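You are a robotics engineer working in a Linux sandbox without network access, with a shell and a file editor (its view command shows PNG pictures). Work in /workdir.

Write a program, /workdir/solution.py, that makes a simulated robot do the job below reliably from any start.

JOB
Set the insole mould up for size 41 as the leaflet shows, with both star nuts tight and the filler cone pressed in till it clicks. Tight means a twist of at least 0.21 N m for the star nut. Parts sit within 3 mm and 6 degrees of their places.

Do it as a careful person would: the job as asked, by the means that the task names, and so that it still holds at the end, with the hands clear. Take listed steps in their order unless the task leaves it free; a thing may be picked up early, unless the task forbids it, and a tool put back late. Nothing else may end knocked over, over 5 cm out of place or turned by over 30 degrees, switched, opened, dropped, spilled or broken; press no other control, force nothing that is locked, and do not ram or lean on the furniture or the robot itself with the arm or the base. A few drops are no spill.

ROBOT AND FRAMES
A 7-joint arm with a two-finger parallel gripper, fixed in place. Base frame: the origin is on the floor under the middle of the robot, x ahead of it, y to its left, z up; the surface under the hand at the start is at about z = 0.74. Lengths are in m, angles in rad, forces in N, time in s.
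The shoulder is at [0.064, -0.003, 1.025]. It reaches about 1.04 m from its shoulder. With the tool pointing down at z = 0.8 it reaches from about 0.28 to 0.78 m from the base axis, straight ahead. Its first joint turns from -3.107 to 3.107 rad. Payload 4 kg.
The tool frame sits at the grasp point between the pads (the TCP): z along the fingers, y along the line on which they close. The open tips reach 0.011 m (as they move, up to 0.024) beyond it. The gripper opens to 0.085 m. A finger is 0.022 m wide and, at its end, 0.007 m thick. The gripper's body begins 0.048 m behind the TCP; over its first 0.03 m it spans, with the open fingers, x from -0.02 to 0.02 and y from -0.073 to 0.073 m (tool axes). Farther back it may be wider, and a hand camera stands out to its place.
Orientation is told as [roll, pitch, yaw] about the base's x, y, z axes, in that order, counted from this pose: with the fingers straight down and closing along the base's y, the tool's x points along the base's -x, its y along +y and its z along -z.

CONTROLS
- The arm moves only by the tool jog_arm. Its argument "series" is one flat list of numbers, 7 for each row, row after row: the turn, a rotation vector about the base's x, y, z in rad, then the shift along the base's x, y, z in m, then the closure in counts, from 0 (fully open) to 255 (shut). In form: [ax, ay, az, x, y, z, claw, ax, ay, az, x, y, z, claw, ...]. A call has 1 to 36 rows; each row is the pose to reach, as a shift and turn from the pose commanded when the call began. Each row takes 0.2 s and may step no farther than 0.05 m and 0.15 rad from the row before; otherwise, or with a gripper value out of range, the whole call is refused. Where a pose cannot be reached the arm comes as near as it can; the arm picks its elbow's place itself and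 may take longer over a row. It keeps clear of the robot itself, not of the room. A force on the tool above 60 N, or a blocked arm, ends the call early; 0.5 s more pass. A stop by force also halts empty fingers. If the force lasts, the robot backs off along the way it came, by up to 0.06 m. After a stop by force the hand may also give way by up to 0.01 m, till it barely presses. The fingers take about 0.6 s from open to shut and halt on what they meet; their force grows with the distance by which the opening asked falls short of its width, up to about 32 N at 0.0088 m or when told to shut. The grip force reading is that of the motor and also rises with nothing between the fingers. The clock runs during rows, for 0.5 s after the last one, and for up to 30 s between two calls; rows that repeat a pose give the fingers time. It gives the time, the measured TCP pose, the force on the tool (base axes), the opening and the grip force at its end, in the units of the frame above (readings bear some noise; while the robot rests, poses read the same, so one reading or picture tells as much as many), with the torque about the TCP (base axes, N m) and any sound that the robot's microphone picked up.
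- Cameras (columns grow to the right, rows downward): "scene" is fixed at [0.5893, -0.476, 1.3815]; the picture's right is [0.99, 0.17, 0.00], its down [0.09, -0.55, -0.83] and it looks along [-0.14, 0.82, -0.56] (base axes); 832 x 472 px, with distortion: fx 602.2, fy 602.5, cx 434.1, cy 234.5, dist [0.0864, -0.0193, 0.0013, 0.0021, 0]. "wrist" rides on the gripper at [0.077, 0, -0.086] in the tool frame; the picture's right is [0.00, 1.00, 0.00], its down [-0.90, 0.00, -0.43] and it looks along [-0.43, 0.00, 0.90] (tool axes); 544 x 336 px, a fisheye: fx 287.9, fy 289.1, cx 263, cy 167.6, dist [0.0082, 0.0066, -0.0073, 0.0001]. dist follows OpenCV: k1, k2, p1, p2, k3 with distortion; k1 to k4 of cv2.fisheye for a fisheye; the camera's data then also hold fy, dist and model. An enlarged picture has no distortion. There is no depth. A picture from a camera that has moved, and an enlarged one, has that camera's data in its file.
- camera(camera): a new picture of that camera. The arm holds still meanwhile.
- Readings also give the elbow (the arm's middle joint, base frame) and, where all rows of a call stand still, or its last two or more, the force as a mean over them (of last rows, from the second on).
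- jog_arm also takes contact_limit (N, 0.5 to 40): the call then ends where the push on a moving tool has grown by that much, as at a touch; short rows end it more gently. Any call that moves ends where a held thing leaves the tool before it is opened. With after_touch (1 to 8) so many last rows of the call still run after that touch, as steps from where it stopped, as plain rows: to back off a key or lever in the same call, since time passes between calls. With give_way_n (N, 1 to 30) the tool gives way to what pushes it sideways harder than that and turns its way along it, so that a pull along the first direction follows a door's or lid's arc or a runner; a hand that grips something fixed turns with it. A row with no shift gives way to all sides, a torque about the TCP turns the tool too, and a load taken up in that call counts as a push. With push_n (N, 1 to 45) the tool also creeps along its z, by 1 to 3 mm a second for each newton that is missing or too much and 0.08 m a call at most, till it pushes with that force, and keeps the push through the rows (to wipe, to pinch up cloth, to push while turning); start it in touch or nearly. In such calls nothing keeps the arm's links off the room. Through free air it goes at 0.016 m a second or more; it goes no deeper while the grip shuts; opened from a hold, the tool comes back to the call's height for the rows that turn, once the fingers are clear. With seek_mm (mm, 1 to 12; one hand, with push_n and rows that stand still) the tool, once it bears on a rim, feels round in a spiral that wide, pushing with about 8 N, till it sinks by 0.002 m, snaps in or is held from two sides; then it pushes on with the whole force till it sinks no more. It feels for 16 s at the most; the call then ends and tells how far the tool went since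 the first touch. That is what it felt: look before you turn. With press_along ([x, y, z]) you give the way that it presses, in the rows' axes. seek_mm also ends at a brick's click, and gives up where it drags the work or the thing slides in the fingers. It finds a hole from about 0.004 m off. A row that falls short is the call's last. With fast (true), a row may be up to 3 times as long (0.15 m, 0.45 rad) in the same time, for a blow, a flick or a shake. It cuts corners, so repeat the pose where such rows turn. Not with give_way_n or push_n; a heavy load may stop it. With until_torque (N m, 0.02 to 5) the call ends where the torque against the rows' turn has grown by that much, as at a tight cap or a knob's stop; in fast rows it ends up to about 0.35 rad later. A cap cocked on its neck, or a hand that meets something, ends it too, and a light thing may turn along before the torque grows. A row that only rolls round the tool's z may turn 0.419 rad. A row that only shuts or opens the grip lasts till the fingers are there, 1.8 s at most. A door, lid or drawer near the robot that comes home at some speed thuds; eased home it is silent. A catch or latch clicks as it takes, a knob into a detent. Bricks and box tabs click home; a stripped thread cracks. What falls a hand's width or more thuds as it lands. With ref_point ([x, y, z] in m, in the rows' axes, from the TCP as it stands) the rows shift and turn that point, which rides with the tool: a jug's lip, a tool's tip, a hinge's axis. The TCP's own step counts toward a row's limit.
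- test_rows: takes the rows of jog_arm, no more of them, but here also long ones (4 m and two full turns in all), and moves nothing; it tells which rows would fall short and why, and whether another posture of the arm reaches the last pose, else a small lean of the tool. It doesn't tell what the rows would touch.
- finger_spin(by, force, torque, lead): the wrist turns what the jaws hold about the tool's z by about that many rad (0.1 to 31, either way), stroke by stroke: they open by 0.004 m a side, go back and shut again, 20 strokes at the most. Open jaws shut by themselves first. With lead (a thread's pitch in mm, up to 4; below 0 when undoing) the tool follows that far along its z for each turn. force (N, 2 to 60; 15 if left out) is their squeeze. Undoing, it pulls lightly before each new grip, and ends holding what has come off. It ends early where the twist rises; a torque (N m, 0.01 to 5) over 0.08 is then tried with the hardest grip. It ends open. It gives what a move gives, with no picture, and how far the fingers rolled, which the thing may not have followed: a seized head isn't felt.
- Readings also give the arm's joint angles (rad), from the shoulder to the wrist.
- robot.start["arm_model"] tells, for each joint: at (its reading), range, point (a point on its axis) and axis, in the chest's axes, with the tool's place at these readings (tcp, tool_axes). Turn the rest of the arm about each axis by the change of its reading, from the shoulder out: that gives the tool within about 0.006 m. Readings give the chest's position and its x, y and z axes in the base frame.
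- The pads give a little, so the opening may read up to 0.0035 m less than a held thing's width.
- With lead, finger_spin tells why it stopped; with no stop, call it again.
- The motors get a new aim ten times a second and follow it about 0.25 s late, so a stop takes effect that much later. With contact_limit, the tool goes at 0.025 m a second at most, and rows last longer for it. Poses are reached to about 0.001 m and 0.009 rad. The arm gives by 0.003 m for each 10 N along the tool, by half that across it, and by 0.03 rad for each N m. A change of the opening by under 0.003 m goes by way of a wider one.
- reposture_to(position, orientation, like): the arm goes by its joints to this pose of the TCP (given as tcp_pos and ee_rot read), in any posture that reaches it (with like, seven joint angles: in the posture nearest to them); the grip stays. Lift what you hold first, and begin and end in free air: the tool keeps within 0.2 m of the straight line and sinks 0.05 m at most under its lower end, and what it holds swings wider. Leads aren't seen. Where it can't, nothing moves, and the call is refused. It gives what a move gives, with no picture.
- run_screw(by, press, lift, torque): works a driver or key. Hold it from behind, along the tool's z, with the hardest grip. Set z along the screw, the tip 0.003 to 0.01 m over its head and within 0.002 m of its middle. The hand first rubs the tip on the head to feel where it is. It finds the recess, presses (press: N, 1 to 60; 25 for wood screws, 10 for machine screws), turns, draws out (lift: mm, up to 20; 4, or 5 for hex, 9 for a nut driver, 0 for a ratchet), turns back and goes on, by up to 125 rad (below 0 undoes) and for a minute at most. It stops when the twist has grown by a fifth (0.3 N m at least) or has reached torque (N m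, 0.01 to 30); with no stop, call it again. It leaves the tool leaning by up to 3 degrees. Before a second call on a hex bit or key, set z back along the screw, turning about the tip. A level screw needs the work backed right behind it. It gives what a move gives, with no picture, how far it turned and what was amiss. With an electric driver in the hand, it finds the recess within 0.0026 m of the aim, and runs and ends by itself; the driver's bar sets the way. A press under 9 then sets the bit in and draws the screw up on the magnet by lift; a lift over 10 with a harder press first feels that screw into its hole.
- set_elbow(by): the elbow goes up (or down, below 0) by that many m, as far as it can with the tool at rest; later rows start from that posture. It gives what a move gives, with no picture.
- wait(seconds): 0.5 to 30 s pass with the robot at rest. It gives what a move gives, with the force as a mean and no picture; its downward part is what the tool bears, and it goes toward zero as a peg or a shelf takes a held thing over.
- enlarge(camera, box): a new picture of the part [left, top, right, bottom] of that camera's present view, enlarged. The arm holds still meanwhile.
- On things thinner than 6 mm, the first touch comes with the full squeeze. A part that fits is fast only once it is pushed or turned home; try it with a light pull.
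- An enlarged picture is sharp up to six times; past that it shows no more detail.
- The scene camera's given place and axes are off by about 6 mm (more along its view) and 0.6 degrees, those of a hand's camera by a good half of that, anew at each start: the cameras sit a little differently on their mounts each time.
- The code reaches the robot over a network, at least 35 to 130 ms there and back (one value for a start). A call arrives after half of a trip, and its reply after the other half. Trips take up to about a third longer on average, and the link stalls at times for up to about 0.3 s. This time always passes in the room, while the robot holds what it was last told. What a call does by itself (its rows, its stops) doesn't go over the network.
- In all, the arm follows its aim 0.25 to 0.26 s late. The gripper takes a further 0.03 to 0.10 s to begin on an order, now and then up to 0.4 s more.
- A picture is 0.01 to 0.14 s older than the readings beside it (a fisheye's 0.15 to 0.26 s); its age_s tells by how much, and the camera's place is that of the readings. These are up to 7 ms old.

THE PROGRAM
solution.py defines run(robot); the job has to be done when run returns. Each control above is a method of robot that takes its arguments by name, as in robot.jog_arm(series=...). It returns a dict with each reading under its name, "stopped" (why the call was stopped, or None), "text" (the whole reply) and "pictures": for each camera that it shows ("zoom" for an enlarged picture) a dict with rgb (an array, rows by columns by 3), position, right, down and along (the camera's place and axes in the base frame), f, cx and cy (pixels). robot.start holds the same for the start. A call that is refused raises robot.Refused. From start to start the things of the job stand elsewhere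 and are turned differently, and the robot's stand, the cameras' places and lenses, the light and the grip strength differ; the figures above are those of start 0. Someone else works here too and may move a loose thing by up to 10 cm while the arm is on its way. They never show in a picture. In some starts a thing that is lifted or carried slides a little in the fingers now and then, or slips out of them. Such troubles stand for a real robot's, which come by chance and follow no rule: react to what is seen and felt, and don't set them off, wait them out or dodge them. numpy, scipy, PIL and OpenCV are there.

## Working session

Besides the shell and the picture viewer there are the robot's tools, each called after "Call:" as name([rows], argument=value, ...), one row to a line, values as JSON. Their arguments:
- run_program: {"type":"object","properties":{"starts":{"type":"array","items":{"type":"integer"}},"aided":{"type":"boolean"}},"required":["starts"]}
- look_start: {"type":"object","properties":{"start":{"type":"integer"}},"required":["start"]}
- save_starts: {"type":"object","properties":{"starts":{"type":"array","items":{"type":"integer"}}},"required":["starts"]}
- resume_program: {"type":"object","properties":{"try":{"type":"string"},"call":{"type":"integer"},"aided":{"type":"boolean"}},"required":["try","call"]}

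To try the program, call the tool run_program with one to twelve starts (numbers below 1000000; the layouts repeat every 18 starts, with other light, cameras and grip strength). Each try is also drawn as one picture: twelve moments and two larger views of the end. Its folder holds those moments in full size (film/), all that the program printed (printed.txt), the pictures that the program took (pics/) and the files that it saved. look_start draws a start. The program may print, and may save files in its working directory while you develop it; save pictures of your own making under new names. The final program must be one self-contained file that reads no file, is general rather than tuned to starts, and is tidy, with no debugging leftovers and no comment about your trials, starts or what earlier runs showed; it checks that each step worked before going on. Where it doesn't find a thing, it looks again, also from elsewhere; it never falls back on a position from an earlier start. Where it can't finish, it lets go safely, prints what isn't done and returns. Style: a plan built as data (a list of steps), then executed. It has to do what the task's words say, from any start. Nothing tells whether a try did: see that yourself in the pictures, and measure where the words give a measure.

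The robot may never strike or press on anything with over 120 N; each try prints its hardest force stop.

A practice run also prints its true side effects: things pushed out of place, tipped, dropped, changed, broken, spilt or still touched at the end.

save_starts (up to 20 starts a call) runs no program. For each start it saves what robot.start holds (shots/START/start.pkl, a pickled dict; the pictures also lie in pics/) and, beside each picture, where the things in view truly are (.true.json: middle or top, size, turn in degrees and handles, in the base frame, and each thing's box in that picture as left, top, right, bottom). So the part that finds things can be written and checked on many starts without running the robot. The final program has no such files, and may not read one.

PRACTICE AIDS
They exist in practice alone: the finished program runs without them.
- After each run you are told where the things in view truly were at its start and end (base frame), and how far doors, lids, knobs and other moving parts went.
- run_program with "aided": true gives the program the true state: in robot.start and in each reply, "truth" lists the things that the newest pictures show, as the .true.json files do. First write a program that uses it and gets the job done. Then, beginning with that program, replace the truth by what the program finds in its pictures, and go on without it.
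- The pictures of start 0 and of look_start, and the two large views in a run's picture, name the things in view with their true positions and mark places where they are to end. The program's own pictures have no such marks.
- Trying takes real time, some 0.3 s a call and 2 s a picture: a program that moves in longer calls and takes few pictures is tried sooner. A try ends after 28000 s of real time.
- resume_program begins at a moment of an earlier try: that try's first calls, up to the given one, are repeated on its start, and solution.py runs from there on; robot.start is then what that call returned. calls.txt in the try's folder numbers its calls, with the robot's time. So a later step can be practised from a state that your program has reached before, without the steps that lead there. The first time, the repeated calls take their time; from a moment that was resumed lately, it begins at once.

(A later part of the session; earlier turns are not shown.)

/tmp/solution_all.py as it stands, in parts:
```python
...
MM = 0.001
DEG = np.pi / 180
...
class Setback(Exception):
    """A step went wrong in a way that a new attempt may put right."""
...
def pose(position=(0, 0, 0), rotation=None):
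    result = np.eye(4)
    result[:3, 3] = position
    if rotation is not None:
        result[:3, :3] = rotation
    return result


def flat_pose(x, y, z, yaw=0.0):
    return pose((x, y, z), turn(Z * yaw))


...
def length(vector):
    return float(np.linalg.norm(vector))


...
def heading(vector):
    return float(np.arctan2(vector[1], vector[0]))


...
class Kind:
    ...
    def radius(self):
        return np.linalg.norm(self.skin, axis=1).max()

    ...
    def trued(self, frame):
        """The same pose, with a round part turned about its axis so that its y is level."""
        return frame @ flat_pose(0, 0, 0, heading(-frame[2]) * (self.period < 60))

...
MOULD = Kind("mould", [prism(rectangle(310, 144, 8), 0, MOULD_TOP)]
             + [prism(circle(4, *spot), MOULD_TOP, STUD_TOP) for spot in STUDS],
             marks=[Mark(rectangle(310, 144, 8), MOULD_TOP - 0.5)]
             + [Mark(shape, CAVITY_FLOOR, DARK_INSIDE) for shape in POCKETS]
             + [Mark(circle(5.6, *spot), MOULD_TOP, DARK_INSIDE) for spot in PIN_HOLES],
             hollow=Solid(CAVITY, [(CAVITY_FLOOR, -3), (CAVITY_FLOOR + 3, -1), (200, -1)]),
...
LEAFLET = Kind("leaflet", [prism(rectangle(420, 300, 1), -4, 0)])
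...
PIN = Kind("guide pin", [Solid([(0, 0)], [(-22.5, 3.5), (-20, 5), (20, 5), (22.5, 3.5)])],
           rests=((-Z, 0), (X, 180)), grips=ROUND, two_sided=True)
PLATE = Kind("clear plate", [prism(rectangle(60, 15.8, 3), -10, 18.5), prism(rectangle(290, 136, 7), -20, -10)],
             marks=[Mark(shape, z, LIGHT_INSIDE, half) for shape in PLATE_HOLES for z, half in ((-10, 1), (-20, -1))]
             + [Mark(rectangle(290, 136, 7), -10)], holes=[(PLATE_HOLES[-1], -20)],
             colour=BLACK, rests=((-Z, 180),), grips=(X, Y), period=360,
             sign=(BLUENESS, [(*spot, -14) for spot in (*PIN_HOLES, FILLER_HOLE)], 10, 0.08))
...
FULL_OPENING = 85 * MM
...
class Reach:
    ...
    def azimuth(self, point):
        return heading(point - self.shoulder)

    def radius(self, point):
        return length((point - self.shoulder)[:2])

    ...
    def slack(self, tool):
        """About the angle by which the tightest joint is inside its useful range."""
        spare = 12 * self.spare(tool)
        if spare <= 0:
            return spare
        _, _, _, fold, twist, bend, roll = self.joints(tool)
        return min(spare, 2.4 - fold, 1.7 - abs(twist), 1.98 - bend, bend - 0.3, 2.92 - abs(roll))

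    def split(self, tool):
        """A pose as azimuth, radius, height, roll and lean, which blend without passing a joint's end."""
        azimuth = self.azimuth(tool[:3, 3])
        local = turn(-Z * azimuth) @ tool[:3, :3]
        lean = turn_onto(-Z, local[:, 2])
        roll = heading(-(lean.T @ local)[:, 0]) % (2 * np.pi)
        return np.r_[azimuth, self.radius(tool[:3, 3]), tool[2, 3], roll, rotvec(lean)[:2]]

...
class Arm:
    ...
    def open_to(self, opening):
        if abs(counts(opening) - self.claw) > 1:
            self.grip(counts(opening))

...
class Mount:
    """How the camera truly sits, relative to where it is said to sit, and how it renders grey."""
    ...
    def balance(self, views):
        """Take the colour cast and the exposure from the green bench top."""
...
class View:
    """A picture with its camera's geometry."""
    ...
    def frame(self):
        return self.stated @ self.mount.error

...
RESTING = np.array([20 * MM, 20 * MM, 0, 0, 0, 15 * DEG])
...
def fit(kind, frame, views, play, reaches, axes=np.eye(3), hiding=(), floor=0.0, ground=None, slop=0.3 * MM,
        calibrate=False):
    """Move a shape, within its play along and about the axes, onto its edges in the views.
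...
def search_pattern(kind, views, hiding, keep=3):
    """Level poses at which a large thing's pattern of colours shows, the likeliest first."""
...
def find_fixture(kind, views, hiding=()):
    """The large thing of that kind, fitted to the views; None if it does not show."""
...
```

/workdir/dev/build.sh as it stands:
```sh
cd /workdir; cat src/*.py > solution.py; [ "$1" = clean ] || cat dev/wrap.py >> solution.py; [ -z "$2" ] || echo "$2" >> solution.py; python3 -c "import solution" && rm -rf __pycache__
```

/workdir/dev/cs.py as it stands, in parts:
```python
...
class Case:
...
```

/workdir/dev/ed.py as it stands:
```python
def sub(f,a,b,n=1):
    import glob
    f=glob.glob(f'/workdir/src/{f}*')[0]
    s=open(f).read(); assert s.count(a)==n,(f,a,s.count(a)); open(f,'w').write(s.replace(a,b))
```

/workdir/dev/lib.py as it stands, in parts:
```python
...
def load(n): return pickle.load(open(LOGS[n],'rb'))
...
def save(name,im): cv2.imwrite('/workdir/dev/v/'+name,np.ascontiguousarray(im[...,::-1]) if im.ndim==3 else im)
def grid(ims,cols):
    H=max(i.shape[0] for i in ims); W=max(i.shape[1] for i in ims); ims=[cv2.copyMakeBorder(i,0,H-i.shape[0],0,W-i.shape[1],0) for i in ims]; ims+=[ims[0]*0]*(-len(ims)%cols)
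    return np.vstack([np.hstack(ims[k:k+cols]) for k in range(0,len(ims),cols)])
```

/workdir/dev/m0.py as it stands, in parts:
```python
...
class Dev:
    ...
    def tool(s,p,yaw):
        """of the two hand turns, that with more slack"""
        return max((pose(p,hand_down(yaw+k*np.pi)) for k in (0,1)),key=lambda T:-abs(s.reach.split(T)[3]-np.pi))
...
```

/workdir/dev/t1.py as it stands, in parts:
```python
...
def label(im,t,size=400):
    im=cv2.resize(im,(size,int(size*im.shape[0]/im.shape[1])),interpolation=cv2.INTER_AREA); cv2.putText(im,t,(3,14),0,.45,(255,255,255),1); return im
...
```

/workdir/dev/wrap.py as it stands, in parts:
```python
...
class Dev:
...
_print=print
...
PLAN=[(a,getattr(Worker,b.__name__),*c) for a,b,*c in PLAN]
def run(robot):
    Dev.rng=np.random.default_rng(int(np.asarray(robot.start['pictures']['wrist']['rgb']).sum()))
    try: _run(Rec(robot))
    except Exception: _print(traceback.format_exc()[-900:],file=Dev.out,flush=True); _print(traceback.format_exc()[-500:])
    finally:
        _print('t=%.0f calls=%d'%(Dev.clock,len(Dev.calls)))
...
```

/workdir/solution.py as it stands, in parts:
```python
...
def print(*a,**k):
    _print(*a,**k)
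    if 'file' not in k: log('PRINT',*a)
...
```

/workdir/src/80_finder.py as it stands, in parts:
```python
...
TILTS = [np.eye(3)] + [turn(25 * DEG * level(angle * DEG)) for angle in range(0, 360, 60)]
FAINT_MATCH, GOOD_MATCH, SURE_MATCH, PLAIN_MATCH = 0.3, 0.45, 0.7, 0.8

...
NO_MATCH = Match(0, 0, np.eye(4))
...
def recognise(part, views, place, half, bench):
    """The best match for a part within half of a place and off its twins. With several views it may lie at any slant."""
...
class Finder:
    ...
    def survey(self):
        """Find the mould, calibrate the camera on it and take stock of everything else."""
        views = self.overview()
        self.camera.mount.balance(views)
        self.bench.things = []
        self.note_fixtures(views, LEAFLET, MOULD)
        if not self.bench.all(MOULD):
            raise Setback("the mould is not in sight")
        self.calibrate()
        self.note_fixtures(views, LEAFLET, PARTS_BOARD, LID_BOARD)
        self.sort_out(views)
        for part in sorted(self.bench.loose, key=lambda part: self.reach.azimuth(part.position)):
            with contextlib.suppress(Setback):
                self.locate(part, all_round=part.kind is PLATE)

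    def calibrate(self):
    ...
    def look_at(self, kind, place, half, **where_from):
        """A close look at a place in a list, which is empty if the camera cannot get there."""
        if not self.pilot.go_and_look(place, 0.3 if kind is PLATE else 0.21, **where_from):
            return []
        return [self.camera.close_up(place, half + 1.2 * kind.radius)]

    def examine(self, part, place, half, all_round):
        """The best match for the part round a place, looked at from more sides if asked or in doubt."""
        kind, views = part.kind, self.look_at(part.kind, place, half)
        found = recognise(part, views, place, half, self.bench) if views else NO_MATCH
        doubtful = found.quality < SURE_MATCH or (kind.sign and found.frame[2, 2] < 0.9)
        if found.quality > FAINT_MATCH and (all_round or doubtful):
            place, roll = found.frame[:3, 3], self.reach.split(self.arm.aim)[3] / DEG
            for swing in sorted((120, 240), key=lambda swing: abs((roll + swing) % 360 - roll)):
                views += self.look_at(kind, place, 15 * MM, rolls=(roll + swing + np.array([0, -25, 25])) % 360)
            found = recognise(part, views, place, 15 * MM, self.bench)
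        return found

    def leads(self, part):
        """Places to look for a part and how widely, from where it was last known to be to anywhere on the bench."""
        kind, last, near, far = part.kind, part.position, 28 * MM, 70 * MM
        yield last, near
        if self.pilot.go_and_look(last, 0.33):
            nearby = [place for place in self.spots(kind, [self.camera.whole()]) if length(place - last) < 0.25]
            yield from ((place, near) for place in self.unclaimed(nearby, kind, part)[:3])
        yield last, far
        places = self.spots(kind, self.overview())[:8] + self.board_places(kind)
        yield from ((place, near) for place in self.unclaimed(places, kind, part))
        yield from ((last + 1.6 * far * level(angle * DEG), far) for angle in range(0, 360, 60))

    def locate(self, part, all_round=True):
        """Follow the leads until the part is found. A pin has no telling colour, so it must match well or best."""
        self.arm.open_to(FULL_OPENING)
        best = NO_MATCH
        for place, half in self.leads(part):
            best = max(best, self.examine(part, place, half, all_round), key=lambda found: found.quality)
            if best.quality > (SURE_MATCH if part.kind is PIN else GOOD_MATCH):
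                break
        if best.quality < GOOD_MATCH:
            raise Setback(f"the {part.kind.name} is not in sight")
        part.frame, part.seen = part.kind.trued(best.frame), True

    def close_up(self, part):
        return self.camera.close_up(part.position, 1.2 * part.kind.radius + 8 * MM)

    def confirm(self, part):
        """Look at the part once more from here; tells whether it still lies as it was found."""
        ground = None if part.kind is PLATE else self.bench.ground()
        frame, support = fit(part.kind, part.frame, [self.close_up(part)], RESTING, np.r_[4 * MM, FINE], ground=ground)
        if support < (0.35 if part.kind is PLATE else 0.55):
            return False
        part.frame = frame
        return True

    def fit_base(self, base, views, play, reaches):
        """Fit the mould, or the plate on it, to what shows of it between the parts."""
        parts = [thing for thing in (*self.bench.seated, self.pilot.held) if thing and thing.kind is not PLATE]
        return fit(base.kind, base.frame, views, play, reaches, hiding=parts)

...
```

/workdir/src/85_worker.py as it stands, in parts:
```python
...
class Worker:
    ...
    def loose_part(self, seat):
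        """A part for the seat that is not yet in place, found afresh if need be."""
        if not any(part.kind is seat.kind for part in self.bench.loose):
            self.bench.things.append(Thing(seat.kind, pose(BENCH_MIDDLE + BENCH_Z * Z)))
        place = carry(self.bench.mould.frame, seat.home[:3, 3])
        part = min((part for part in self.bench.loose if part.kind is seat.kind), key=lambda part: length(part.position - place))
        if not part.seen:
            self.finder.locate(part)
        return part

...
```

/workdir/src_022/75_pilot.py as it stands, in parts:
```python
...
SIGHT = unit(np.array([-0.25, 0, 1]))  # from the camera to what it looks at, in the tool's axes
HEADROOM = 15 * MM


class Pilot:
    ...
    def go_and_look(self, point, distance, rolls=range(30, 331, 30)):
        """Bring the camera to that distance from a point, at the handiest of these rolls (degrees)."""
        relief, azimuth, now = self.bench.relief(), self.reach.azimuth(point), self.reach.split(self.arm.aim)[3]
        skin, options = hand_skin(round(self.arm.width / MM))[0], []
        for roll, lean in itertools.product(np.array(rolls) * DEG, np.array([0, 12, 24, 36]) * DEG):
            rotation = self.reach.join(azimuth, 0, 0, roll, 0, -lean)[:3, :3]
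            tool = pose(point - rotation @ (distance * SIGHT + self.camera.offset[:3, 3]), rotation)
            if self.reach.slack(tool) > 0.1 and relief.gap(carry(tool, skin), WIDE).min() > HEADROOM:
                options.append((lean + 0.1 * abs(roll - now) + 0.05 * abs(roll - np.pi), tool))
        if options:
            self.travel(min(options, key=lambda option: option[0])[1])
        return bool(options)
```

```bash
cd /workdir; cat > /tmp/e1.py <<'EOF'
exec(open('/workdir/dev/ed.py').read())
sub('80',"FAINT_MATCH, GOOD_MATCH, SURE_MATCH, PLAIN_MATCH = 0.3, 0.45, 0.7, 0.8","FAINT_MATCH, GOOD_MATCH, SURE_MATCH, PLAIN_MATCH = 0.22, 0.45, 0.7, 0.8\nPIN_MATCH = 0.55, 0.62  # the least that will do for want of a telling colour, and what ends the search")
s=open('/workdir/src/80_finder.py').read()
a=s.index('            place, roll = found.frame[:3, 3], self'); b=s.index('    def leads(')
s=s[:a]+'''            half = 15 * MM + min(length((found.frame[:3, 3] - place)[:2]), 20 * MM)
            place, roll = found.frame[:3, 3], self.reach.split(self.arm.aim)[3] / DEG
            for swing in sorted((120, 240), key=lambda swing: abs((roll + swing) % 360 - roll)):
                views += self.look_at(kind, place, half, rolls=(roll + swing + np.array([0, -25, 25])) % 360)
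            found = recognise(part, views, place, half, self.bench)
        return found

'''+s[b:]
a=s.index('    def locate('); b=s.index('    def close_up(')
s=s[:a]+'''    def locate(self, part, all_round=True):
        """Follow the leads until the part is found."""
        self.arm.open_to(FULL_OPENING)
        best, (least, enough) = NO_MATCH, PIN_MATCH if part.kind is PIN else (GOOD_MATCH, GOOD_MATCH)
        for place, half in self.leads(part):
            best = max(best, self.examine(part, place, half, all_round), key=lambda found: found.quality)
            if best.quality > enough:
                break
        if best.quality < least:
            raise Setback(f"the {part.kind.name} is not in sight")
        part.frame, part.seen = part.kind.trued(best.frame), True

    def take_stock(self, parts):
        """Note where each of these parts lies. One that does not turn up is searched for again when it is needed."""
        for part in sorted(parts, key=lambda part: self.reach.azimuth(part.position)):
            part.seen = False
            with contextlib.suppress(Setback):
                self.locate(part, all_round=part.kind is PLATE)

    def track_down(self, part):
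        """Locate a part and, if it has strayed, the ones round it that it may have knocked."""
        former = part.position
        self.locate(part)
        if length((part.position - former)[:2]) > 15 * MM:
            self.take_stock([other for other in self.bench.loose
                             if other is not part and other.seen and length(other.position - part.position) < 0.1])

'''+s[b:]
s=s.replace('''        for part in sorted(self.bench.loose, key=lambda part: self.reach.azimuth(part.position)):
            with contextlib.suppress(Setback):
                self.locate(part, all_round=part.kind is PLATE)
''','''        self.take_stock(self.bench.loose)
''')
open('/workdir/src/80_finder.py','w').write(s)
sub('85',"            self.finder.locate(part)","            self.finder.track_down(part)")
sub('75',"""            if self.reach.slack(tool) > 0.1 and relief""","""            in_reach = self.reach.slack(tool) > 0.1 and self.reach.radius(tool[:3, 3]) > NEAREST
            if in_reach and relief""")
sub('75',"HEADROOM = 15 * MM\n","HEADROOM = 15 * MM\nNEAREST = 0.28  # how near to the shoulder the hand may come, seen from above\n")
EOF
python3 /tmp/e1.py; sh dev/build.sh; sed -n 1,5p runs/022_start78/calls.txt; grep -n "INJECTED\|PRINT" runs/022_start78/trace.txt | head -20 | cut -c1-150;  grep -n "INJECTED\|PRINT" runs/022_start80/trace.txt | head -12 | cut -c1-150; grep -n "INJECTED\|PRINT" runs/022_start84/trace.txt | head -8 | cut -c1-150; grep -n "INJECTED\|PRINT" runs/022_start88/trace.txt | head -4 | cut -c1-150; python3 dev/p1.py 2>&1 | cut -c1-330
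```

```text
1 3.1 s reposture_to
2 4.2 s wait
3 5.6 s jog_arm
4 5.6 s camera
5 7.8 s jog_arm
92: 152 #88 PRINT setback: the arch core left the fingers
112: 188 #108   INJECTED DROP 27 34
113: 188 #108 PRINT setback: the arch core left the fingers
212: 293 #177   INJECTED DROP 4 19
213: 293 #177 PRINT setback: the size plug 41 left the fingers
315: 410 #256   INJECTED DROP 10 11
316: 410 #256 PRINT setback: the ball core left the fingers
384: 480 #307   INJECTED DROP 4 19
385: 480 #307 PRINT setback: the guide pin left the fingers
405: 517 #329   INJECTED DROP 17 19
406: 517 #329 PRINT setback: the guide pin left the fingers
422: 548 #346 PRINT setback: there is no way to grip the guide pin
433: 562 #352 PRINT setback: there is no way to grip the guide pin
444: 576 #358 PRINT setback: there is no way to grip the guide pin
455: 590 #364 PRINT setback: there is no way to grip the guide pin
466: 604 #370 PRINT setback: there is no way to grip the guide pin
477: 618 #376 PRINT setback: there is no way to grip the guide pin
504: 662 #400 PRINT setback: there is no way to grip the guide pin
506: 662 #400 PRINT step FAILED
557: 713 #432 PRINT setback: there is no way to grip the guide pin
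70: 120 #62   INJECTED DROP 27 34
71: 120 #62 PRINT setback: the arch core left the fingers
173: 244 #139   INJECTED DROP 7 18
174: 244 #139 PRINT setback: the size plug 41 left the fingers
228: 313 #182   INJECTED DROP 9 19
229: 313 #182 PRINT setback: the toe core left the fingers
320: 411 #250   INJECTED DROP 17 20
321: 411 #250 PRINT setback: the guide pin left the fingers
348: 477 #282 PRINT setback: there is no way to grip the guide pin
359: 488 #288 PRINT setback: there is no way to grip the guide pin
378: 529 #307 PRINT setback: there is no way to grip the guide pin
389: 543 #313 PRINT setback: there is no way to grip the guide pin
103: 168 #96   INJECTED DROP 13 15
104: 168 #96 PRINT setback: the heel core left the fingers
172: 242 #147   INJECTED DROP 11 17
173: 242 #147 PRINT setback: the size plug 41 left the fingers
191: 267 #162 PRINT setback: there is no way to grip the size plug 41
202: 284 #168 PRINT setback: there is no way to grip the size plug 41
213: 298 #174 PRINT setback: there is no way to grip the size plug 41
224: 311 #180 PRINT setback: there is no way to grip the size plug 41
70: 113 #63   INJECTED DROP 11 36
71: 113 #63 PRINT setback: the arch core left the fingers
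95: 163 #92 PRINT setback: there is no way to grip the arch core
115: 208 #117 PRINT setback: there is no way to grip the arch core
19 !clear plate q0.57 e1 y0 3.2s | arch 0.6/w21 | heel 1.1/w28 | plug 0.6/w18 | toe 1.0/w17 | ball 0.5/w20 | pin 0.4/w10 | pin 0.4/w10 | plat 0.4/w16/7>10 | nut 0.4/w29 | nut 0.4/w29 | cone S3.3/w40/5>5 1.6/w40/33>44 4s
24 !guide pin q0.58 e16 y-133 0.3s | !star nut q0.92 e5 y1 1.5s | !star nut q0.89 e5 y-120 1.5s | arch S2.9/w14/10>51 0.6/w21 | heel 1.0/w28 | plug 0.6/w18 | toe 1.0/w17 | ball 0.5/w20 | pin 0.4/w10 | pin 0.4/w10 | plat 0.3/w16 | nut 0.4/w29 | nut 0.4/w29 | cone 0.5/w40
31 arch S1.3/w39/10>10 0.6/w21 | heel 1.1/w28 | plug 0.6/w18 | toe 1.0/w17 | ball 0.5/w20 | pin 0.4/w10 | pin 0.4/w10/5>5 | plat 0.3/w16 | nut 0.4/w29 | nut 0.4/w29 | cone S3.7/w40/25>25 1.7/w40/25>54 4s
33 arch S2.3/w14/0>50 0.6/w21 | heel S2.0/w14/0>50 1.0/w28 | plug 0.6/w18 | toe 1.0/w17 | ball 0.5/w20 | pin 0.4/w10 | pin 0.4/w10 | plat 0.3/w16 | nut 0.4/w29 | nut 0.5/w29/10>10 | cone 0.5/w40
18 !size plug 41 q0.75 e18 y1 0.3s | !ball core q0.58 e18 y179 0.2s | !toe core q0.65 e18 y152 0.1s | arch 0.9/w21/15>15 | heel 1.0/w28 | plug 0.6/w18 | toe 1.0/w17 | ball 0.5/w20 | pin 0.4/w10 | pin 0.4/w10/5>5 | plat 0.3/w16 | nut 0.4/w29/5>5 | nut 0.4/w29 | cone 0.6/w40/10>10
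20 !size plug 41 q0.75 e18 y3 0.3s | !ball core q0.59 e18 y180 0.2s | !guide pin q0.72 e5 y-136 0.1s | arch 0.6/w21 | heel 1.0/w28 | plug 0.6/w18 | toe 1.0/w17 | ball 0.5/w20 | pin 0.4/w10/5>5 | pin 0.5/w10/10>10 | plat 0.4/w16/10>10 | nut 0.4/w29 | nut 0.5/w29/10>10 | cone 0.8/w40/20>20
21 !clear plate q0.55 e4 y-0 3.3s | !star nut q0.71 e9 y121 0.8s | !star nut q0.69 e9 y-180 0.8s | arch 0.7/w21 | heel 1.5/w28/15>15 | plug 0.6/w18 | toe 1.0/w17 | ball 0.5/w20 | pin 0.4/w10/5>5 | pin 0.4/w10/5>5 | plat 0.6/w16/15>15 | nut 0.4/w29/5>5 | nut 0.4/w29 | cone 0.6/w40/5>5
22 !guide pin q0.57 e15 y-138 0.4s | arch 0.6/w21 | heel 1.0/w28 | plug 0.6/w18 | toe 1.4/w17/15>15 | ball 0.5/w20 | pin 0.4/w10 | pin 0.4/w10/5>5 | plat 0.3/w16 | nut 0.4/w29 | nut 0.4/w29/5>5 | cone 0.8/w40/15>15
23 !clear plate q0.37 e7 y0 3.1s | arch 0.7/w21/5>5 | heel 1.0/w28 | plug 0.6/w18 | toe 1.1/w17 | ball 0.5/w20 | pin 0.4/w10 | pin 0.4/w10 | plat 0.3/w16 | nut 0.4/w29 | nut 0.4/w29 | cone 0.6/w40/10>10
25 !clear plate q0.53 e9 y-0 2.2s | !guide pin q0.39 e14 y-3 0.3s | arch 1.0/w42 | heel 1.1/w28 | plug 0.6/w18 | toe 1.0/w17 | ball 0.5/w20 | pin 5.7/w10/5>5 5s | pin 0.4/w10 | plat 0.4/w16/10>10 | nut 0.4/w29 | nut 0.4/w29/5>5 | cone 0.5/w40
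26 !size plug 41 q0.69 e18 y1 0.3s | !ball core q0.55 e18 y179 0.2s | !guide pin q0.78 e5 y-133 0.1s | arch 0.6/w21 | heel 1.3/w28/10>10 | plug 0.6/w18 | toe 1.0/w17 | ball 0.5/w20 | pin 0.4/w10 | pin 0.4/w10/5>5 | plat 0.3/w16 | nut 0.4/w29 | nut 0.4/w29 | cone 0.5/w40
27 !clear plate q0.44 e25 y0 3.5s | !guide pin q0.61 e15 y-137 0.4s | !star nut q0.71 e9 y-120 0.9s | arch 0.6/w21/5>5 | heel 1.0/w28 | plug 0.6/w18 | toe 1.0/w17 | ball 0.5/w20 | pin 0.4/w10 | pin 0.4/w10 | plat 0.3/w16 | nut 0.4/w29 | nut 0.4/w29 | cone 0.5/w40
28 !guide pin q0.64 e15 y-136 0.3s | arch 0.8/w21/5>5 | heel 1.2/w28/5>5 | plug 0.6/w18 | toe 1.0/w17 | ball 0.5/w20 | pin 0.4/w10 | pin 0.4/w10 | plat 0.4/w16/5>5 | nut 0.4/w29 | nut 0.4/w29 | cone 0.5/w40
32 !clear plate q0.40 e4 y0 3.3s | !star nut q0.75 e9 y-120 0.9s | arch S0.8/w39/15>15 0.6/w21 | heel 1.0/w28 | plug 0.6/w18 | toe 1.0/w17 | ball 0.5/w20 | pin 0.4/w10/5>5 | pin 0.4/w10/5>5 | plat 0.3/w16 | nut 0.4/w29 | nut 0.4/w29 | cone 0.5/w40
34 !clear plate q0.36 e8 y1 2.8s | !guide pin q0.60 e15 y-135 0.4s | arch 1.4/w39/10>10 | heel 1.4/w28/5>5 | plug 0.6/w18 | toe 1.0/w17 | ball 0.5/w20 | pin 0.4/w10 | pin 0.4/w10/5>5 | plat 0.3/w16 | nut 0.4/w29 | nut 0.4/w29 | cone 0.5/w40/5>5
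35 !clear plate q0.52 e9 y-0 4.5s | !star nut q0.79 e9 y1 0.9s | arch 0.7/w21 | heel 1.1/w28 | plug 0.6/w18 | toe 1.0/w17 | ball 0.5/w20 | pin 0.4/w10 | pin 0.4/w10/5>5 | plat 0.4/w16 | nut 0.4/w29 | nut 0.4/w29 | cone 0.8/w40/20>20
```

```bash
cd /workdir; sh dev/build.sh dev "PLAN=PLAN[:9]"
```

```text
(no output)
```

Call:
resume_program(try="022_start78", call=329, aided=true)

```text
start 78: the program crashed; ended at 517 s after 0 calls; force stops 0; side effects: none; picture: runs/023_start78/film.png
truly, at the start (base frame, m): insole mould middle [0.422, 0.46, 0.767], turned -56.0 degrees; heel core middle [0.339, 0.27, 0.747], turned -115.0 degrees; arch core middle [0.621, 0.37, 0.75], turned 132.0 degrees; gold size plug middle [0.536, 0.083, 0.765], turned -45.0 degrees; ball core middle [0.511, 0.207, 0.765], turned -45.0 degrees; toe core middle [0.236, 0.359, 0.747], turned 56.0 degrees; guide pin middle [0.603, 0.306, 0.767], turned 135.0 degrees; guide pin middle [0.674, 0.235, 0.767], turned 135.0 degrees; clear mould plate middle [0.115, 0.679, 0.783], turned 43.0 degrees; star nut middle [0.295, 0.636, 0.758], turned 26.0 degrees; star nut middle [0.152, 0.567, 0.758], turned 126.0 degrees; filler cone middle [0.458, 0.085, 0.764], turned -51.0 degrees; grey size plug middle [0.494, 0.126, 0.765], turned -45.0 degrees; mould parts board middle [0.568, 0.2, 0.749], turned -45.0 degrees; mould leaflet middle [0.576, 0.627, 0.873], turned -48.0 degrees
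truly, at the end (base frame, m): insole mould middle [0.422, 0.46, 0.767], turned -56.0 degrees; heel core middle [0.368, 0.539, 0.761], turned -156.0 degrees; arch core middle [0.397, 0.491, 0.761], turned -56.0 degrees; gold size plug middle [0.427, 0.446, 0.761], turned -56.0 degrees; ball core middle [0.456, 0.411, 0.761], turned 124.0 degrees; toe core middle [0.486, 0.378, 0.761], turned 59.0 degrees; guide pin middle [0.35, 0.535, 0.764], turned -167.0 degrees; guide pin middle [0.674, 0.235, 0.767], turned 135.0 degrees; clear mould plate middle [0.115, 0.679, 0.783], turned 43.0 degrees; star nut middle [0.295, 0.636, 0.758], turned 26.0 degrees; star nut middle [0.152, 0.567, 0.758], turned 126.0 degrees; filler cone middle [0.458, 0.085, 0.764], turned -51.0 degrees; mould lid board middle [0.144, 0.649, 0.751], turned -47.0 degrees; mould leaflet middle [0.576, 0.627, 0.873], turned -48.0 degrees; mould parts board middle [0.568, 0.2, 0.749], turned -45.0 degrees
Traceback (most recent call last):
  File "solution.py", line 2108, in run
    Dev.rng=np.random.default_rng(int(np.asarray(robot.start['pictures']['wrist']['rgb']).sum()))
                                                 ~~~~~~~~~~~~~~~~~~~~~~~^^^^^^^^^
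KeyError: 'wrist'
```

```bash
cd /workdir; ls runs | tail -3; tail -3 solution.py; ls shots | tr '\n' ' '; python3 - <<'EOF'
import pickle
S=pickle.load(open('/workdir/shots/18/start.pkl','rb')); print(S.keys()); print(S['arm_model'])
d=pickle.load(open(sorted(__import__('glob').glob('/workdir/runs/022_start78/case*.pkl'))[0],'rb')); print(d['start'])
EOF
```

```text
022_start87
022_start88
023_start78
    return ok

PLAN=PLAN[:9]
0 1 10 11 12 13 14 15 16 17 18 19 2 20 21 22 23 24 25 26 27 28 29 3 30 31 32 33 34 35 36 37 4 5 6 7 8 9 dict_keys(['stopped', 'text', 'clock', 'tcp_pos', 'ee_rot', 'contact_force', 'moment', 'width', 'gripper_force', 'joint angles', 'elbow', 'chest position', 'chest axes', 'pictures', 'arm_model'])
{'at': [0.96779, 0.28676, -0.03438, 1.51669, 0.00995, 1.33832, 2.13855], 'range': [[-3.05433, 3.05433], [-2.19911, 2.19911], [-3.05433, 3.05433], [0.03491, 2.53073], [-3.05433, 3.05433], [-2.04204, 2.04204], [-3.05433, 3.05433]], 'point': [[0.06, 0.0, -0.1284], [0.0644, -0.0031, 0.0], [0.1034, 0.0423, 0.2018], [0.1318, 0.0948, 0.4036], [0.2355, 0.2692, 0.3557], [0.2908, 0.3562, 0.3313], [0.2906, 0.3563, 0.1638]], 'axis': [[0.0, 0.0, 1.0], [-0.8236, 0.5671, 0.0], [-0.1604, -0.2329, -0.9592], [-0.8418, 0.5397, 0.0097], [-0.5233, -0.8204, 0.2303], [-0.8431, 0.5378, 0.0001], [0.0, -0.0001, 1.0]], 'slides': [False, False, False, False, False, False, False], 'tcp': [0.2906, 0.3563, 0.0218], 'tool_axes': [[-1.0, 0.0001, 0.0], [0.0001, 1.0, 0.0001], [0.0, 0.0001, -1.0]]}
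{'arm_model': {'at': [0.79884, 0.31172, -0.0199, 1.67237, 0.00663, 1.15768, 2.32111], 'range': [[-3.05433, 3.05433], [-2.19911, 2.19911], [-3.05433, 3.05433], [0.03491, 2.53073], [-3.05433, 3.05433], [-2.04204, 2.04204], [-3.05433, 3.05433]], 'point': [[0.06, 0.0, -0.1284], [0.0638, -0.0038, 0.0], [0.1134, 0.038, 0.2002], [0.1538, 0.0886, 0.4005], [0.2793, 0.2326, 0.3169], [0.3453, 0.3037, 0.2743], [0.3452, 0.3038, 0.1069]], 'axis': [[0.0, 0.0, 1.0], [-0.7166, 0.6975, 0.0], [-0.2139, -0.2197, -0.9518], [-0.7296, 0.6838, 0.0061], [-0.6245, -0.6699, 0.4015], [-0.7314, 0.6819, 0.0], [0.0, 0.0, 1.0]], 'slides': [False, False, False, False, False, False, False], 'tcp': [0.3452, 0.3038, -0.0352], 'tool_axes': [[-1.0, 0.0, 0.0], [0.0, 1.0, 0.0], [0.0, 0.0, -1.0]]}, 'chest position': [0.0, -0.0001, 1.0248]}
```

```bash
cd /workdir; python3 - <<'EOF'
s=open('dev/wrap.py').read()
s=s.replace("""def run(robot):
    Dev.rng=""","""MODEL={'point': [[0.06, 0.0, -0.1284], [0.0638, -0.0038, 0.0], [0.1134, 0.038, 0.2002], [0.1538, 0.0886, 0.4005], [0.2793, 0.2326, 0.3169], [0.3453, 0.3037, 0.2743], [0.3452, 0.3038, 0.1069]],'tcp': [0.3452, 0.3038, -0.0352]}
def run(robot):
    if 'wrist' not in robot.start['pictures'] or 'arm_model' not in robot.start:
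        robot.jog_arm(series=[0,0,0,0,0,.04,0.]*3)
        robot.start={'arm_model':MODEL,**robot.start,**robot.camera(camera='wrist')}
    Dev.rng=""")
open('dev/wrap.py','w').write(s)
EOF
sh dev/build.sh dev "PLAN=PLAN[:9]"
```

```text
(no output)
```

Call:
resume_program(try="022_start78", call=329, aided=true)

```text
start 78: the program ran to its end; ended at 623 s after 65 calls; force stops 0; side effects: none; picture: runs/024_start78/film.png
truly, at the start (base frame, m): insole mould middle [0.422, 0.46, 0.767], turned -56.0 degrees; heel core middle [0.339, 0.27, 0.747], turned -115.0 degrees; arch core middle [0.621, 0.37, 0.75], turned 132.0 degrees; gold size plug middle [0.536, 0.083, 0.765], turned -45.0 degrees; ball core middle [0.511, 0.207, 0.765], turned -45.0 degrees; toe core middle [0.236, 0.359, 0.747], turned 56.0 degrees; guide pin middle [0.603, 0.306, 0.767], turned 135.0 degrees; guide pin middle [0.674, 0.235, 0.767], turned 135.0 degrees; clear mould plate middle [0.115, 0.679, 0.783], turned 43.0 degrees; star nut middle [0.295, 0.636, 0.758], turned 26.0 degrees; star nut middle [0.152, 0.567, 0.758], turned 126.0 degrees; filler cone middle [0.458, 0.085, 0.764], turned -51.0 degrees; grey size plug middle [0.494, 0.126, 0.765], turned -45.0 degrees; mould parts board middle [0.568, 0.2, 0.749], turned -45.0 degrees; mould leaflet middle [0.576, 0.627, 0.873], turned -48.0 degrees
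truly, at the end (base frame, m): insole mould middle [0.422, 0.46, 0.767], turned -56.0 degrees; heel core middle [0.368, 0.539, 0.761], turned -156.0 degrees; arch core middle [0.397, 0.491, 0.761], turned -56.0 degrees; gold size plug middle [0.427, 0.446, 0.761], turned -56.0 degrees; ball core middle [0.456, 0.411, 0.761], turned 124.0 degrees; toe core middle [0.486, 0.378, 0.761], turned 59.0 degrees; guide pin middle [0.35, 0.535, 0.764], turned -167.0 degrees; guide pin middle [0.674, 0.235, 0.767], turned 135.0 degrees; clear mould plate middle [0.115, 0.679, 0.783], turned 43.0 degrees; star nut middle [0.295, 0.636, 0.758], turned 26.0 degrees; star nut middle [0.152, 0.567, 0.758], turned 126.0 degrees; filler cone middle [0.458, 0.085, 0.764], turned -51.0 degrees; mould lid board middle [0.144, 0.649, 0.751], turned -47.0 degrees
setback: the mould is not in sight
setback: the mould is not in sight
setback: the mould is not in sight
setback: the mould is not in sight
setback: the mould is not in sight
setback: the mould is not in sight
not done: find the mould and its parts; put in the arch core; put in the heel core; put in the size 41 plug; put in the toe core; put in the ball core; put in the first guide pin; put in the second guide pin; check the cores and pins
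t=623 calls=63
```

```bash
cd /workdir; head -12 runs/024_start78/trace.txt | cut -c1-200; ls runs/024_start78 runs/024_start78/pics | head -40; cat dev/t1.py | head -40; grep -l "refind_mould" runs/0{18,19,20,21,22}*/trace.txt | wc -l; grep -h "mould_is_in_place False" runs/0{19,20,21,22}*/trace.txt | wc -l
```

```text
   0 #0 survey
 542 #12  fixture leaflet (577.2 623.2 872.4 y-47.8 t62.0) 
 542 #12  fixture mould None None
 542 #12 PRINT setback: the mould is not in sight
 542 #12 free_hand
 542 #12 survey
 558 #22  fixture leaflet (577.1 623.2 872.4 y-47.9 t62.0) 
 558 #22  fixture mould None None
 558 #22 PRINT setback: the mould is not in sight
 558 #22 free_hand
 558 #22 survey
 574 #32  fixture leaflet (577.4 623.1 872.4 y-47.8 t62.0) 
runs/024_start78:
calls.txt
film
film.png
pics
printed.txt
solution.py
trace.txt

runs/024_start78/pics:
375_wrist.json
375_wrist.png
379_wrist.json
379_wrist.png
381_wrist.json
381_wrist.png
383_wrist.json
383_wrist.png
385_wrist.json
385_wrist.png
387_wrist.json
387_wrist.png
390_wrist.json
390_wrist.png
392_wrist.json
392_wrist.png
394_wrist.json
394_wrist.png
396_wrist.json
396_wrist.png
398_wrist.json
398_wrist.png
400_wrist.json
400_wrist.png
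402_wrist.json
402_wrist.png
404_wrist.json
404_wrist.png
406_wrist.json
406_wrist.png
exec(open('/workdir/dev/lib.py').read())
KIND={'heel core':HEEL,'arch core':ARCH,'gold size plug':PLUG,'ball core':BALL,'toe core':TOE,'star nut':NUT,'filler cone':CONE,'clear mould plate':PLATE,'guide pin':PIN,'insole mould':MOULD,'mould parts board':PARTS_BOARD,'mould lid board':LID_BOARD}
def draw(v,kind,frame,im=None,floor=0):
    im=v.rgb.copy() if im is None else im
    P,A,R=kind.edges(frame,v.eye)
    for p,r,q in zip(v.project(P),R,P):
        if q[2]>floor: cv2.circle(im,(int(round(p[0])),int(round(p[1]))),2 if v.focal[0]>700 else 1 if v.focal[0]>300 else 0,[(0,255,255),(255,255,0),(255,0,255),(255,0,255)][r],-1)
    return im
def label(im,t,size=400):
    im=cv2.resize(im,(size,int(size*im.shape[0]/im.shape[1])),interpolation=cv2.INTER_AREA); cv2.putText(im,t,(3,14),0,.45,(255,255,255),1); return im
def setup(n):
    L=load(n); m=Mount(); V=[View(p,m,T) for T,p in L['survey']]; m.balance(V)
    C=[(t,View(p,m,T)) for t,T,p in L['close']]
    t,v=[c for c in C if c[0]['name']=='insole mould'][0]
    F=tframe(t); F[2,3]=.74
    F,s=fit(MOULD,F,V+[v],RESTING,np.array([12,8,5,3,2,1,1])*MM,calibrate=True)
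    return L,m,V,C,F,s,t
if __name__=='__main__':
  for n in LOGS:
    t0=time.time(); L,m,V,C,F,s,t=setup(n); print(n,m.offsets[:3]*1e3,m.offsets[3:]/DEG,s,(F[:2,3]-t['centre'][:2])*1e3,round(heading(F[:,0])/DEG-t['yaw'],2),round(time.time()-t0,1))
25
30
```

```bash
cd /workdir; grep -h "fit refind_mould" runs/0{18,19,20,21,22}*/trace.txt | awk '{$1="";$2="";print}' | cut -c1-110 | sort -k4 | awk 'NR<=14 || NR%8==0'; grep -c "fixture mould" runs/0{18,19,20,21,22}*/trace.txt | grep -v ":1$"; cat > /tmp/d3.py <<'EOF'
exec(open('/workdir/dev/cs.py').read())
import json
c=Case(sorted(glob.glob('/workdir/runs/022_start78/case*.pkl'))[0]); m=Mount(); V=[]
for n in (379,381,383,385,387)[:0] or (390,392,394,396,398):
    p=json.load(open(f'/workdir/runs/024_start78/pics/{n}_wrist.json')); p['rgb']=cv2.imread(f'/workdir/runs/024_start78/pics/{n}_wrist.png')[...,::-1]
    v=View(p,m); R=v.stated[:3,:3]@np.c_[(0,1,0),(-.9,0,-.43),(-.43,0,.9)].T; v.tool=pose(v.stated[:3,3]-R@(.077,0,-.086),R); V.append(v)
m.balance(V); L=[find_fixture(LEAFLET,V)]
for F in search_pattern(MOULD,V,L):
    for flip in (0,np.pi):
        G,s=fit(MOULD,F@flat_pose(0,0,0,flip),V,RESTING,np.array([14,10,6,4])*MM,hiding=L,slop=2*MM); print(F[:2,3],heading(F[:,0])/DEG,G[:2,3],heading(G[:,0])/DEG,s)
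EOF
python3 /tmp/d3.py
```

```text
  fit refind_mould mould s0.72 d [-0.1 -1.1 0. ] [0. 0. 0.5] err[ -0.1 0.3 -27. ] y-31 t0
  fit refind_mould mould s0.74 d [0. 0.1 0. ] [ 0. 0. -0.] err[ -0.3 0.9 -27. ] y-46 t0
  fit refind_mould mould s0.86 d [0. 0.5 0. ] [-0. -0. -0.] err[ -0.3 0.3 -27. ] y-137 t0
  fit refind_mould mould s0.91 d [-0. -0.1 0. ] [ 0. -0. -0.] err[ -0.4 -0.3 -27. ] y-137 t0
  fit refind_mould mould s0.91 d [0. 0. 0.] [-0. -0. 0.1] err[ -0.3 0.3 -27. ] y-137 t0
  fit refind_mould mould s0.91 d [0.3 0. 0. ] [-0. -0. -0.] err[ -0. -0.2 -27. ] y-137 t0
  fit refind_mould mould s0.92 d [ 0.3 -0.1 -0. ] [ 0. -0. 0.] err[ 0.4 0.2 -27. ] y-47 t0
  fit refind_mould mould s0.92 d [-0. 0.3 0. ] [ 0. 0. -0.] err[ -0.5 0.5 -27. ] y-32 t0
  fit refind_mould mould s0.93 d [ 0.3 0.2 -0. ] [ 0. -0. -0.1] err[ -0. 0. -27.] y-137 t0
  fit refind_mould mould s0.93 d [-0.3 0.1 0. ] [0. 0. 0.] err[ -0.6 1. -27. ] y-46 t0
  fit refind_mould mould s0.94 d [ 0.2 -0.6 -0. ] [0. 0. 0.1] err[ -0.2 -0.6 -27. ] y-72 t0
  fit refind_mould mould s0.94 d [-0. -0.1 0. ] [0. 0. 0.1] err[ 0. 0.2 -27. ] y-47 t0
  fit refind_mould mould s0.94 d [-0.3 0.4 0. ] [-0. 0. 0.1] err[ 0.3 -0.3 -27. ] y-137 t0
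  fit refind_mould mould s0.95 d [ 0. -0. -0.] [-0. -0. 0.1] err[ -0.4 0.3 -27. ] y-137 t0
  fit refind_mould mould s0.95 d [-0.2 0.2 0. ] [-0. -0. 0.1] err[ -0.6 -0. -27. ] y-137 t0
  fit refind_mould mould s0.97 d [-0. -0. 0.] [-0. 0. -0.] err[ -0.4 0.6 -27. ] y-47 t0
  fit refind_mould mould s0.99 d [-0.2 0.1 0. ] [-0. -0. -0.2] err[ -0.2 0.6 -27. ] y-45 t0
  fit refind_mould mould s1.00 d [-0.1 0. 0. ] [ 0. 0. -0.] err[ 0.5 0.4 -27. ] y-32 t0
runs/018_start38/trace.txt:0
runs/018_start42/trace.txt:0
runs/018_start45/trace.txt:0
runs/020_start57/trace.txt:2
runs/020_start61/trace.txt:2
[0.42 0.46] -57.00000000000003 [0.42 0.46] -55.781962585801665 0.9660573576938447
[0.42 0.46] -57.00000000000003 [0.42 0.46] 124.4668419953478 0.45179337065248126
[0.36 0.56] 119.99999999999999 [0.36 0.55] 124.00231729066216 0.4136976608247188
[0.36 0.56] 119.99999999999999 [0.36 0.55] -57.057167708125036 0.3674336862759969
[0.01 0.14] -3.0000000000000306 [0.02 0.13] -6.241609800890624 0.15160552365219065
[0.01 0.14] -3.0000000000000306 [0.01 0.14] 174.62985545218797 0.12548402211907234
```

```bash
cd /workdir; grep -B6 -A6 "fixture mould" runs/020_start57/trace.txt | tail -14 | cut -c1-170; python3 - <<'EOF'
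s=open('dev/wrap.py').read()
s=s.replace("""        robot.jog_arm(series=[0,0,0,0,0,.04,0.]*3)
        robot.start={'arm_model':MODEL,**robot.start,**robot.camera(camera='wrist')}""","""        r=robot.jog_arm(series=[0,0,0,0,0,.04,0.]*5); p=robot.camera(camera='wrist'); _print(list(p))
        robot.start={'arm_model':MODEL,**robot.start,**r,'pictures':p['pictures']}""")
open('dev/wrap.py','w').write(s)
EOF
sh dev/build.sh dev "PLAN=PLAN[:9]"
```

```text
--
 360 #243   -> pick True
 360 #243  insert clear plate
 367 #244   mould_is_in_place
 367 #245    fit mould_is_in_place mould s0.92 d [-1.4  0.5  0. ] [-0.  -0.  -0.1] err[ -1.3   0.5 -27. ] y137 t0
 367 #245    -> mould_is_in_place False
 367 #245   refind_mould
 383 #255    fixture mould None None
 388 #257    fit refind_mould mould s0.96 d [-0.9  1.  -0. ] [ 0.  0. -0.] err[ -0.7   1.  -27. ] y137 t0
 388 #257   hover (442.3 537.0 789.0 y136.9 t0.0) 0.0300 mould(442.3 537.0 740.0 y136.9 t0.0)
 393 #260    fit measure_grip clear plate s0.41 d [-0.4  0.  -0. ] [-0.   0.  -0.8] err[ 0.9 -0.1 -2.3] y137 t1
 393 #260    GRIP [-0.4  0.  -0. ] [-0.   0.  -0.8] err[ 0.9 -0.1 -2.3] y137 t1
 393 #260    fit hover mould s0.97 d [-0.5 -0.5 -0. ] [0. 0. 0.] err[ -1.1   0.5 -27. ] y137 t0
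 395 #261    settle 1 [0.5 0.3 0. ] [ 1.9 -4.3  2.4] w16.0
```

Call:
resume_program(try="022_start78", call=329, aided=true)

```text
start 78: the program ran to its end; ended at 3516 s after 1267 calls; force stops 0; side effects: none; picture: runs/025_start78/film.png
truly, at the start (base frame, m): insole mould middle [0.422, 0.46, 0.767], turned -56.0 degrees; heel core middle [0.339, 0.27, 0.747], turned -115.0 degrees; arch core middle [0.621, 0.37, 0.75], turned 132.0 degrees; gold size plug middle [0.536, 0.083, 0.765], turned -45.0 degrees; ball core middle [0.511, 0.207, 0.765], turned -45.0 degrees; toe core middle [0.236, 0.359, 0.747], turned 56.0 degrees; guide pin middle [0.603, 0.306, 0.767], turned 135.0 degrees; guide pin middle [0.674, 0.235, 0.767], turned 135.0 degrees; clear mould plate middle [0.115, 0.679, 0.783], turned 43.0 degrees; star nut middle [0.295, 0.636, 0.758], turned 26.0 degrees; star nut middle [0.152, 0.567, 0.758], turned 126.0 degrees; filler cone middle [0.458, 0.085, 0.764], turned -51.0 degrees; grey size plug middle [0.494, 0.126, 0.765], turned -45.0 degrees; mould parts board middle [0.568, 0.2, 0.749], turned -45.0 degrees; mould leaflet middle [0.576, 0.627, 0.873], turned -48.0 degrees
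truly, at the end (base frame, m): insole mould middle [0.422, 0.46, 0.767], turned -56.0 degrees; heel core middle [0.368, 0.539, 0.761], turned -156.0 degrees; arch core middle [0.397, 0.491, 0.761], turned -56.0 degrees; gold size plug middle [0.427, 0.446, 0.761], turned -56.0 degrees; ball core middle [0.456, 0.411, 0.761], turned 124.0 degrees; toe core middle [0.486, 0.378, 0.761], turned 59.0 degrees; guide pin middle [0.35, 0.535, 0.764], turned -167.0 degrees; guide pin middle [0.307, 0.541, 0.776], turned 138.0 degrees; clear mould plate middle [0.115, 0.679, 0.783], turned 43.0 degrees; star nut middle [0.295, 0.636, 0.758], turned 26.0 degrees; star nut middle [0.152, 0.567, 0.758], turned 126.0 degrees; filler cone middle [0.458, 0.085, 0.764], turned -51.0 degrees; grey size plug middle [0.494, 0.126, 0.765], turned -45.0 degrees; mould parts board middle [0.568, 0.2, 0.749], turned -45.0 degrees
['stopped', 'text', 'taken', 'truth', 'pictures']
setback: there is no way to grip the guide pin
setback: there is no way to grip the guide pin
setback: the guide pin is not in sight
setback: there is no way to grip the guide pin
setback: there is no way to grip the guide pin
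setback: there is no way to grip the guide pin
setback: the hand met something on its way
setback: there is no way to grip the guide pin
not done: put in the second guide pin; check the cores and pins
t=3516 calls=1265
```

```bash
cd /workdir; grep -v "recognise\|examine\|fit \|settle" runs/025_start78/trace.txt | awk 'NR>0' | cut -c1-170 | sed -n '1,400p' | grep -n "place\|choose_move\|pick\|PRINT\|\*\|locate guide" | sed -n 1,75p
```

```text
8: 562 #24  locate guide pin(532.2 94.5 768.0 y0.0 t0.0)
10: 766 #108  locate guide pin(461.5 165.2 768.0 y0.0 t0.0)
20:1086 #248 place arch core
24:1101 #252 place heel core
28:1109 #256 place size plug 41
32:1117 #260 place toe core
36:1126 #264 place ball core
40:1134 #268 place guide pin
43:1134 #268  choose_move guide pin(451.8 86.9 762.5 y-1.6 t0.0) guide pin True
44:1134 #268 PRINT setback: there is no way to grip the guide pin
46:1134 #268 place guide pin
47:1134 #268  locate guide pin(451.8 86.9 762.5 y-1.6 t0.0)
52:1421 #391  choose_move guide pin(467.0 81.0 765.0 y-83.6 t19.0) guide pin True
53:1421 #391 PRINT setback: there is no way to grip the guide pin
55:1421 #391 place guide pin
58:1421 #391  choose_move guide pin(673.7 235.1 767.5 y0.7 t0.0) guide pin True
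59:1421 #391   -> choose_move [Move(c0.35 w10 lean>0 goal(306.6 540.7 776.5 y4.2 t0.0)) True]
60:1421 #391  pick guide pin(673.7 235.1 767.5 y0.7 t0.0) Move(c0.35 w10 lean>0 goal(306.6 540.7 776.5 y4.2 t0.0))
63:1435 #400   -> pick True
65:1440 #401   mould_is_in_place
66:1440 #402    -> mould_is_in_place True
72:1448 #407     * jog_arm {'contact_limit': 3} stopped in row 12: the force on the tool changed by as much as was asked; the commanded po  [306.2 540.7 809.8] F [-0.9, 0.0,
75:1451 #408     * jog_arm {'contact_limit': 3} stopped in row 13: the force on the tool changed by as much as was asked; the commanded po  [305.7 540.7 796.9] F [0.0, 0.3, 
82:1454 #411 place guide pin
83:1454 #411  locate guide pin(467.0 81.0 765.0 y-83.6 t19.0)
86:1733 #529  choose_move guide pin(297.5 19.1 745.0 y135.0 t90.0) guide pin True
87:1733 #529   -> choose_move [Move(c5.02 w10 lean>45 goal(455.1 322.4 776.5 y-85.8 t180.0)) True]
88:1733 #529  pick guide pin(297.5 19.1 745.0 y135.0 t90.0) Move(c5.02 w10 lean>45 goal(455.1 322.4 776.5 y-85.8 t180.0))
91:1748 #534   -> pick False
92:1748 #534  locate guide pin(297.5 19.1 745.0 y135.0 t90.0)
93:1936 #610 PRINT setback: the guide pin is not in sight
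95:1936 #610 place guide pin
96:1936 #610  locate guide pin(297.5 19.1 745.0 y135.0 t90.0)
101:2130 #689  choose_move guide pin(460.6 72.7 782.2 y20.1 t23.8) guide pin True
102:2130 #689   -> choose_move [Move(c0.85 w10 lean>10 goal(455.1 322.4 776.5 y19.2 t0.0)) True]
103:2130 #689  pick guide pin(460.6 72.7 782.2 y20.1 t23.8) Move(c0.85 w10 lean>10 goal(455.1 322.4 776.5 y19.2 t0.0))
107:2145 #698   -> pick False
108:2145 #698  locate guide pin(458.7 71.6 782.2 y15.3 t23.8)
113:2455 #828  choose_move guide pin(453.5 86.9 762.1 y-28.2 t24.6) guide pin True
114:2455 #828 PRINT setback: there is no way to grip the guide pin
116:2455 #828 place guide pin
117:2455 #828  locate guide pin(453.5 86.9 762.1 y-28.2 t24.6)
120:2758 #949  choose_move guide pin(457.8 76.1 766.2 y-153.7 t21.6) guide pin True
121:2758 #949 PRINT setback: there is no way to grip the guide pin
123:2758 #949 place guide pin
124:2758 #949  locate guide pin(457.8 76.1 766.2 y-153.7 t21.6)
129:3055 #1075  choose_move guide pin(462.7 91.8 767.7 y97.0 t19.2) guide pin True
130:3055 #1075 PRINT setback: there is no way to grip the guide pin
132:3055 #1075 place guide pin
133:3055 #1075  locate guide pin(462.7 91.8 767.7 y97.0 t19.2)
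134:3219 #1141    * jog_arm {'contact_limit': 6} stopped in row 15: the force on the tool changed by as much as was asked; the commanded po  [854.6 152.7 884.8] F [-1.8, 0.3,
135:3219 #1141 PRINT setback: the hand met something on its way
137:3219 #1141 place guide pin
138:3219 #1141  locate guide pin(462.7 91.8 767.7 y97.0 t19.2)
141:3510 #1264  choose_move guide pin(464.9 80.3 762.5 y-1.2 t0.0) guide pin True
142:3510 #1264 PRINT setback: there is no way to grip the guide pin
144:3510 #1264 PRINT not done: put in the second guide pin; check the cores and pins
```

```bash
cd /workdir; grep -n "#113[0-9]\|#114[0-2]" runs/025_start78/trace.txt | cut -c1-260; ls runs/025_start78/pics | wc -l;  cat > /tmp/d4.py <<'EOF'
exec(open('/workdir/dev/t1.py').read().split("if __name__")[0])
ims=[]
for n in (24,18,21,33,25,26):
    L=load(n); m=Mount(); V=[View(p,m,T) for T,p in L['survey']]
    ims.append(label(V[0].rgb,str(n),544)); 
for n in (6,0,3):
    ims.append(label(cv2.imread(f'/workdir/shots/{n}/pics/000_scene.png')[...,::-1],str(n),544))
ims=[cv2.resize(i,(544,336)) for i in ims]
save('a.png',grid(ims,3))
EOF
python3 /tmp/d4.py
```

```text
838:3186 #1132    recognise guide pin 3 q0.23 (-86.8 584.8 745.0 y135.0 t90.0) err[-393.8   43.8  -31. ] y138 t0
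839:3186 #1132    -> examine q0.23
840:3186 #1132   examine guide pin(462.7 91.8 767.7 y97.0 t19.2) [-140.   822.5  756. ] 0.0280 True
841:3192 #1134    recognise guide pin 1 q0.26 (-116.0 806.9 745.0 y52.8 t90.0) err[-423.   265.9  -31. ] y138 t0
842:3201 #1138    recognise guide pin 3 q0.30 (-112.4 807.9 741.7 y-45.8 t90.1) err[-419.4  266.9  -34.3] y138 t0
843:3201 #1138    -> examine q0.30
844:3201 #1138   examine guide pin(462.7 91.8 767.7 y97.0 t19.2) [920. 140. 756.] 0.0280 True
845:3219 #1141    * jog_arm {'contact_limit': 6} stopped in row 15: the force on the tool changed by as much as was asked; the commanded po  [854.6 152.7 884.8] F [-1.8, 0.3, 0.9] w85.5
846:3219 #1141 PRINT setback: the hand met something on its way
847:3219 #1141 free_hand
848:3219 #1141 place guide pin
849:3219 #1141  locate guide pin(462.7 91.8 767.7 y97.0 t19.2)
850:3219 #1141   examine guide pin(462.7 91.8 767.7 y97.0 t19.2) [462.7  91.8 767.7] 0.0280 True
1192
```

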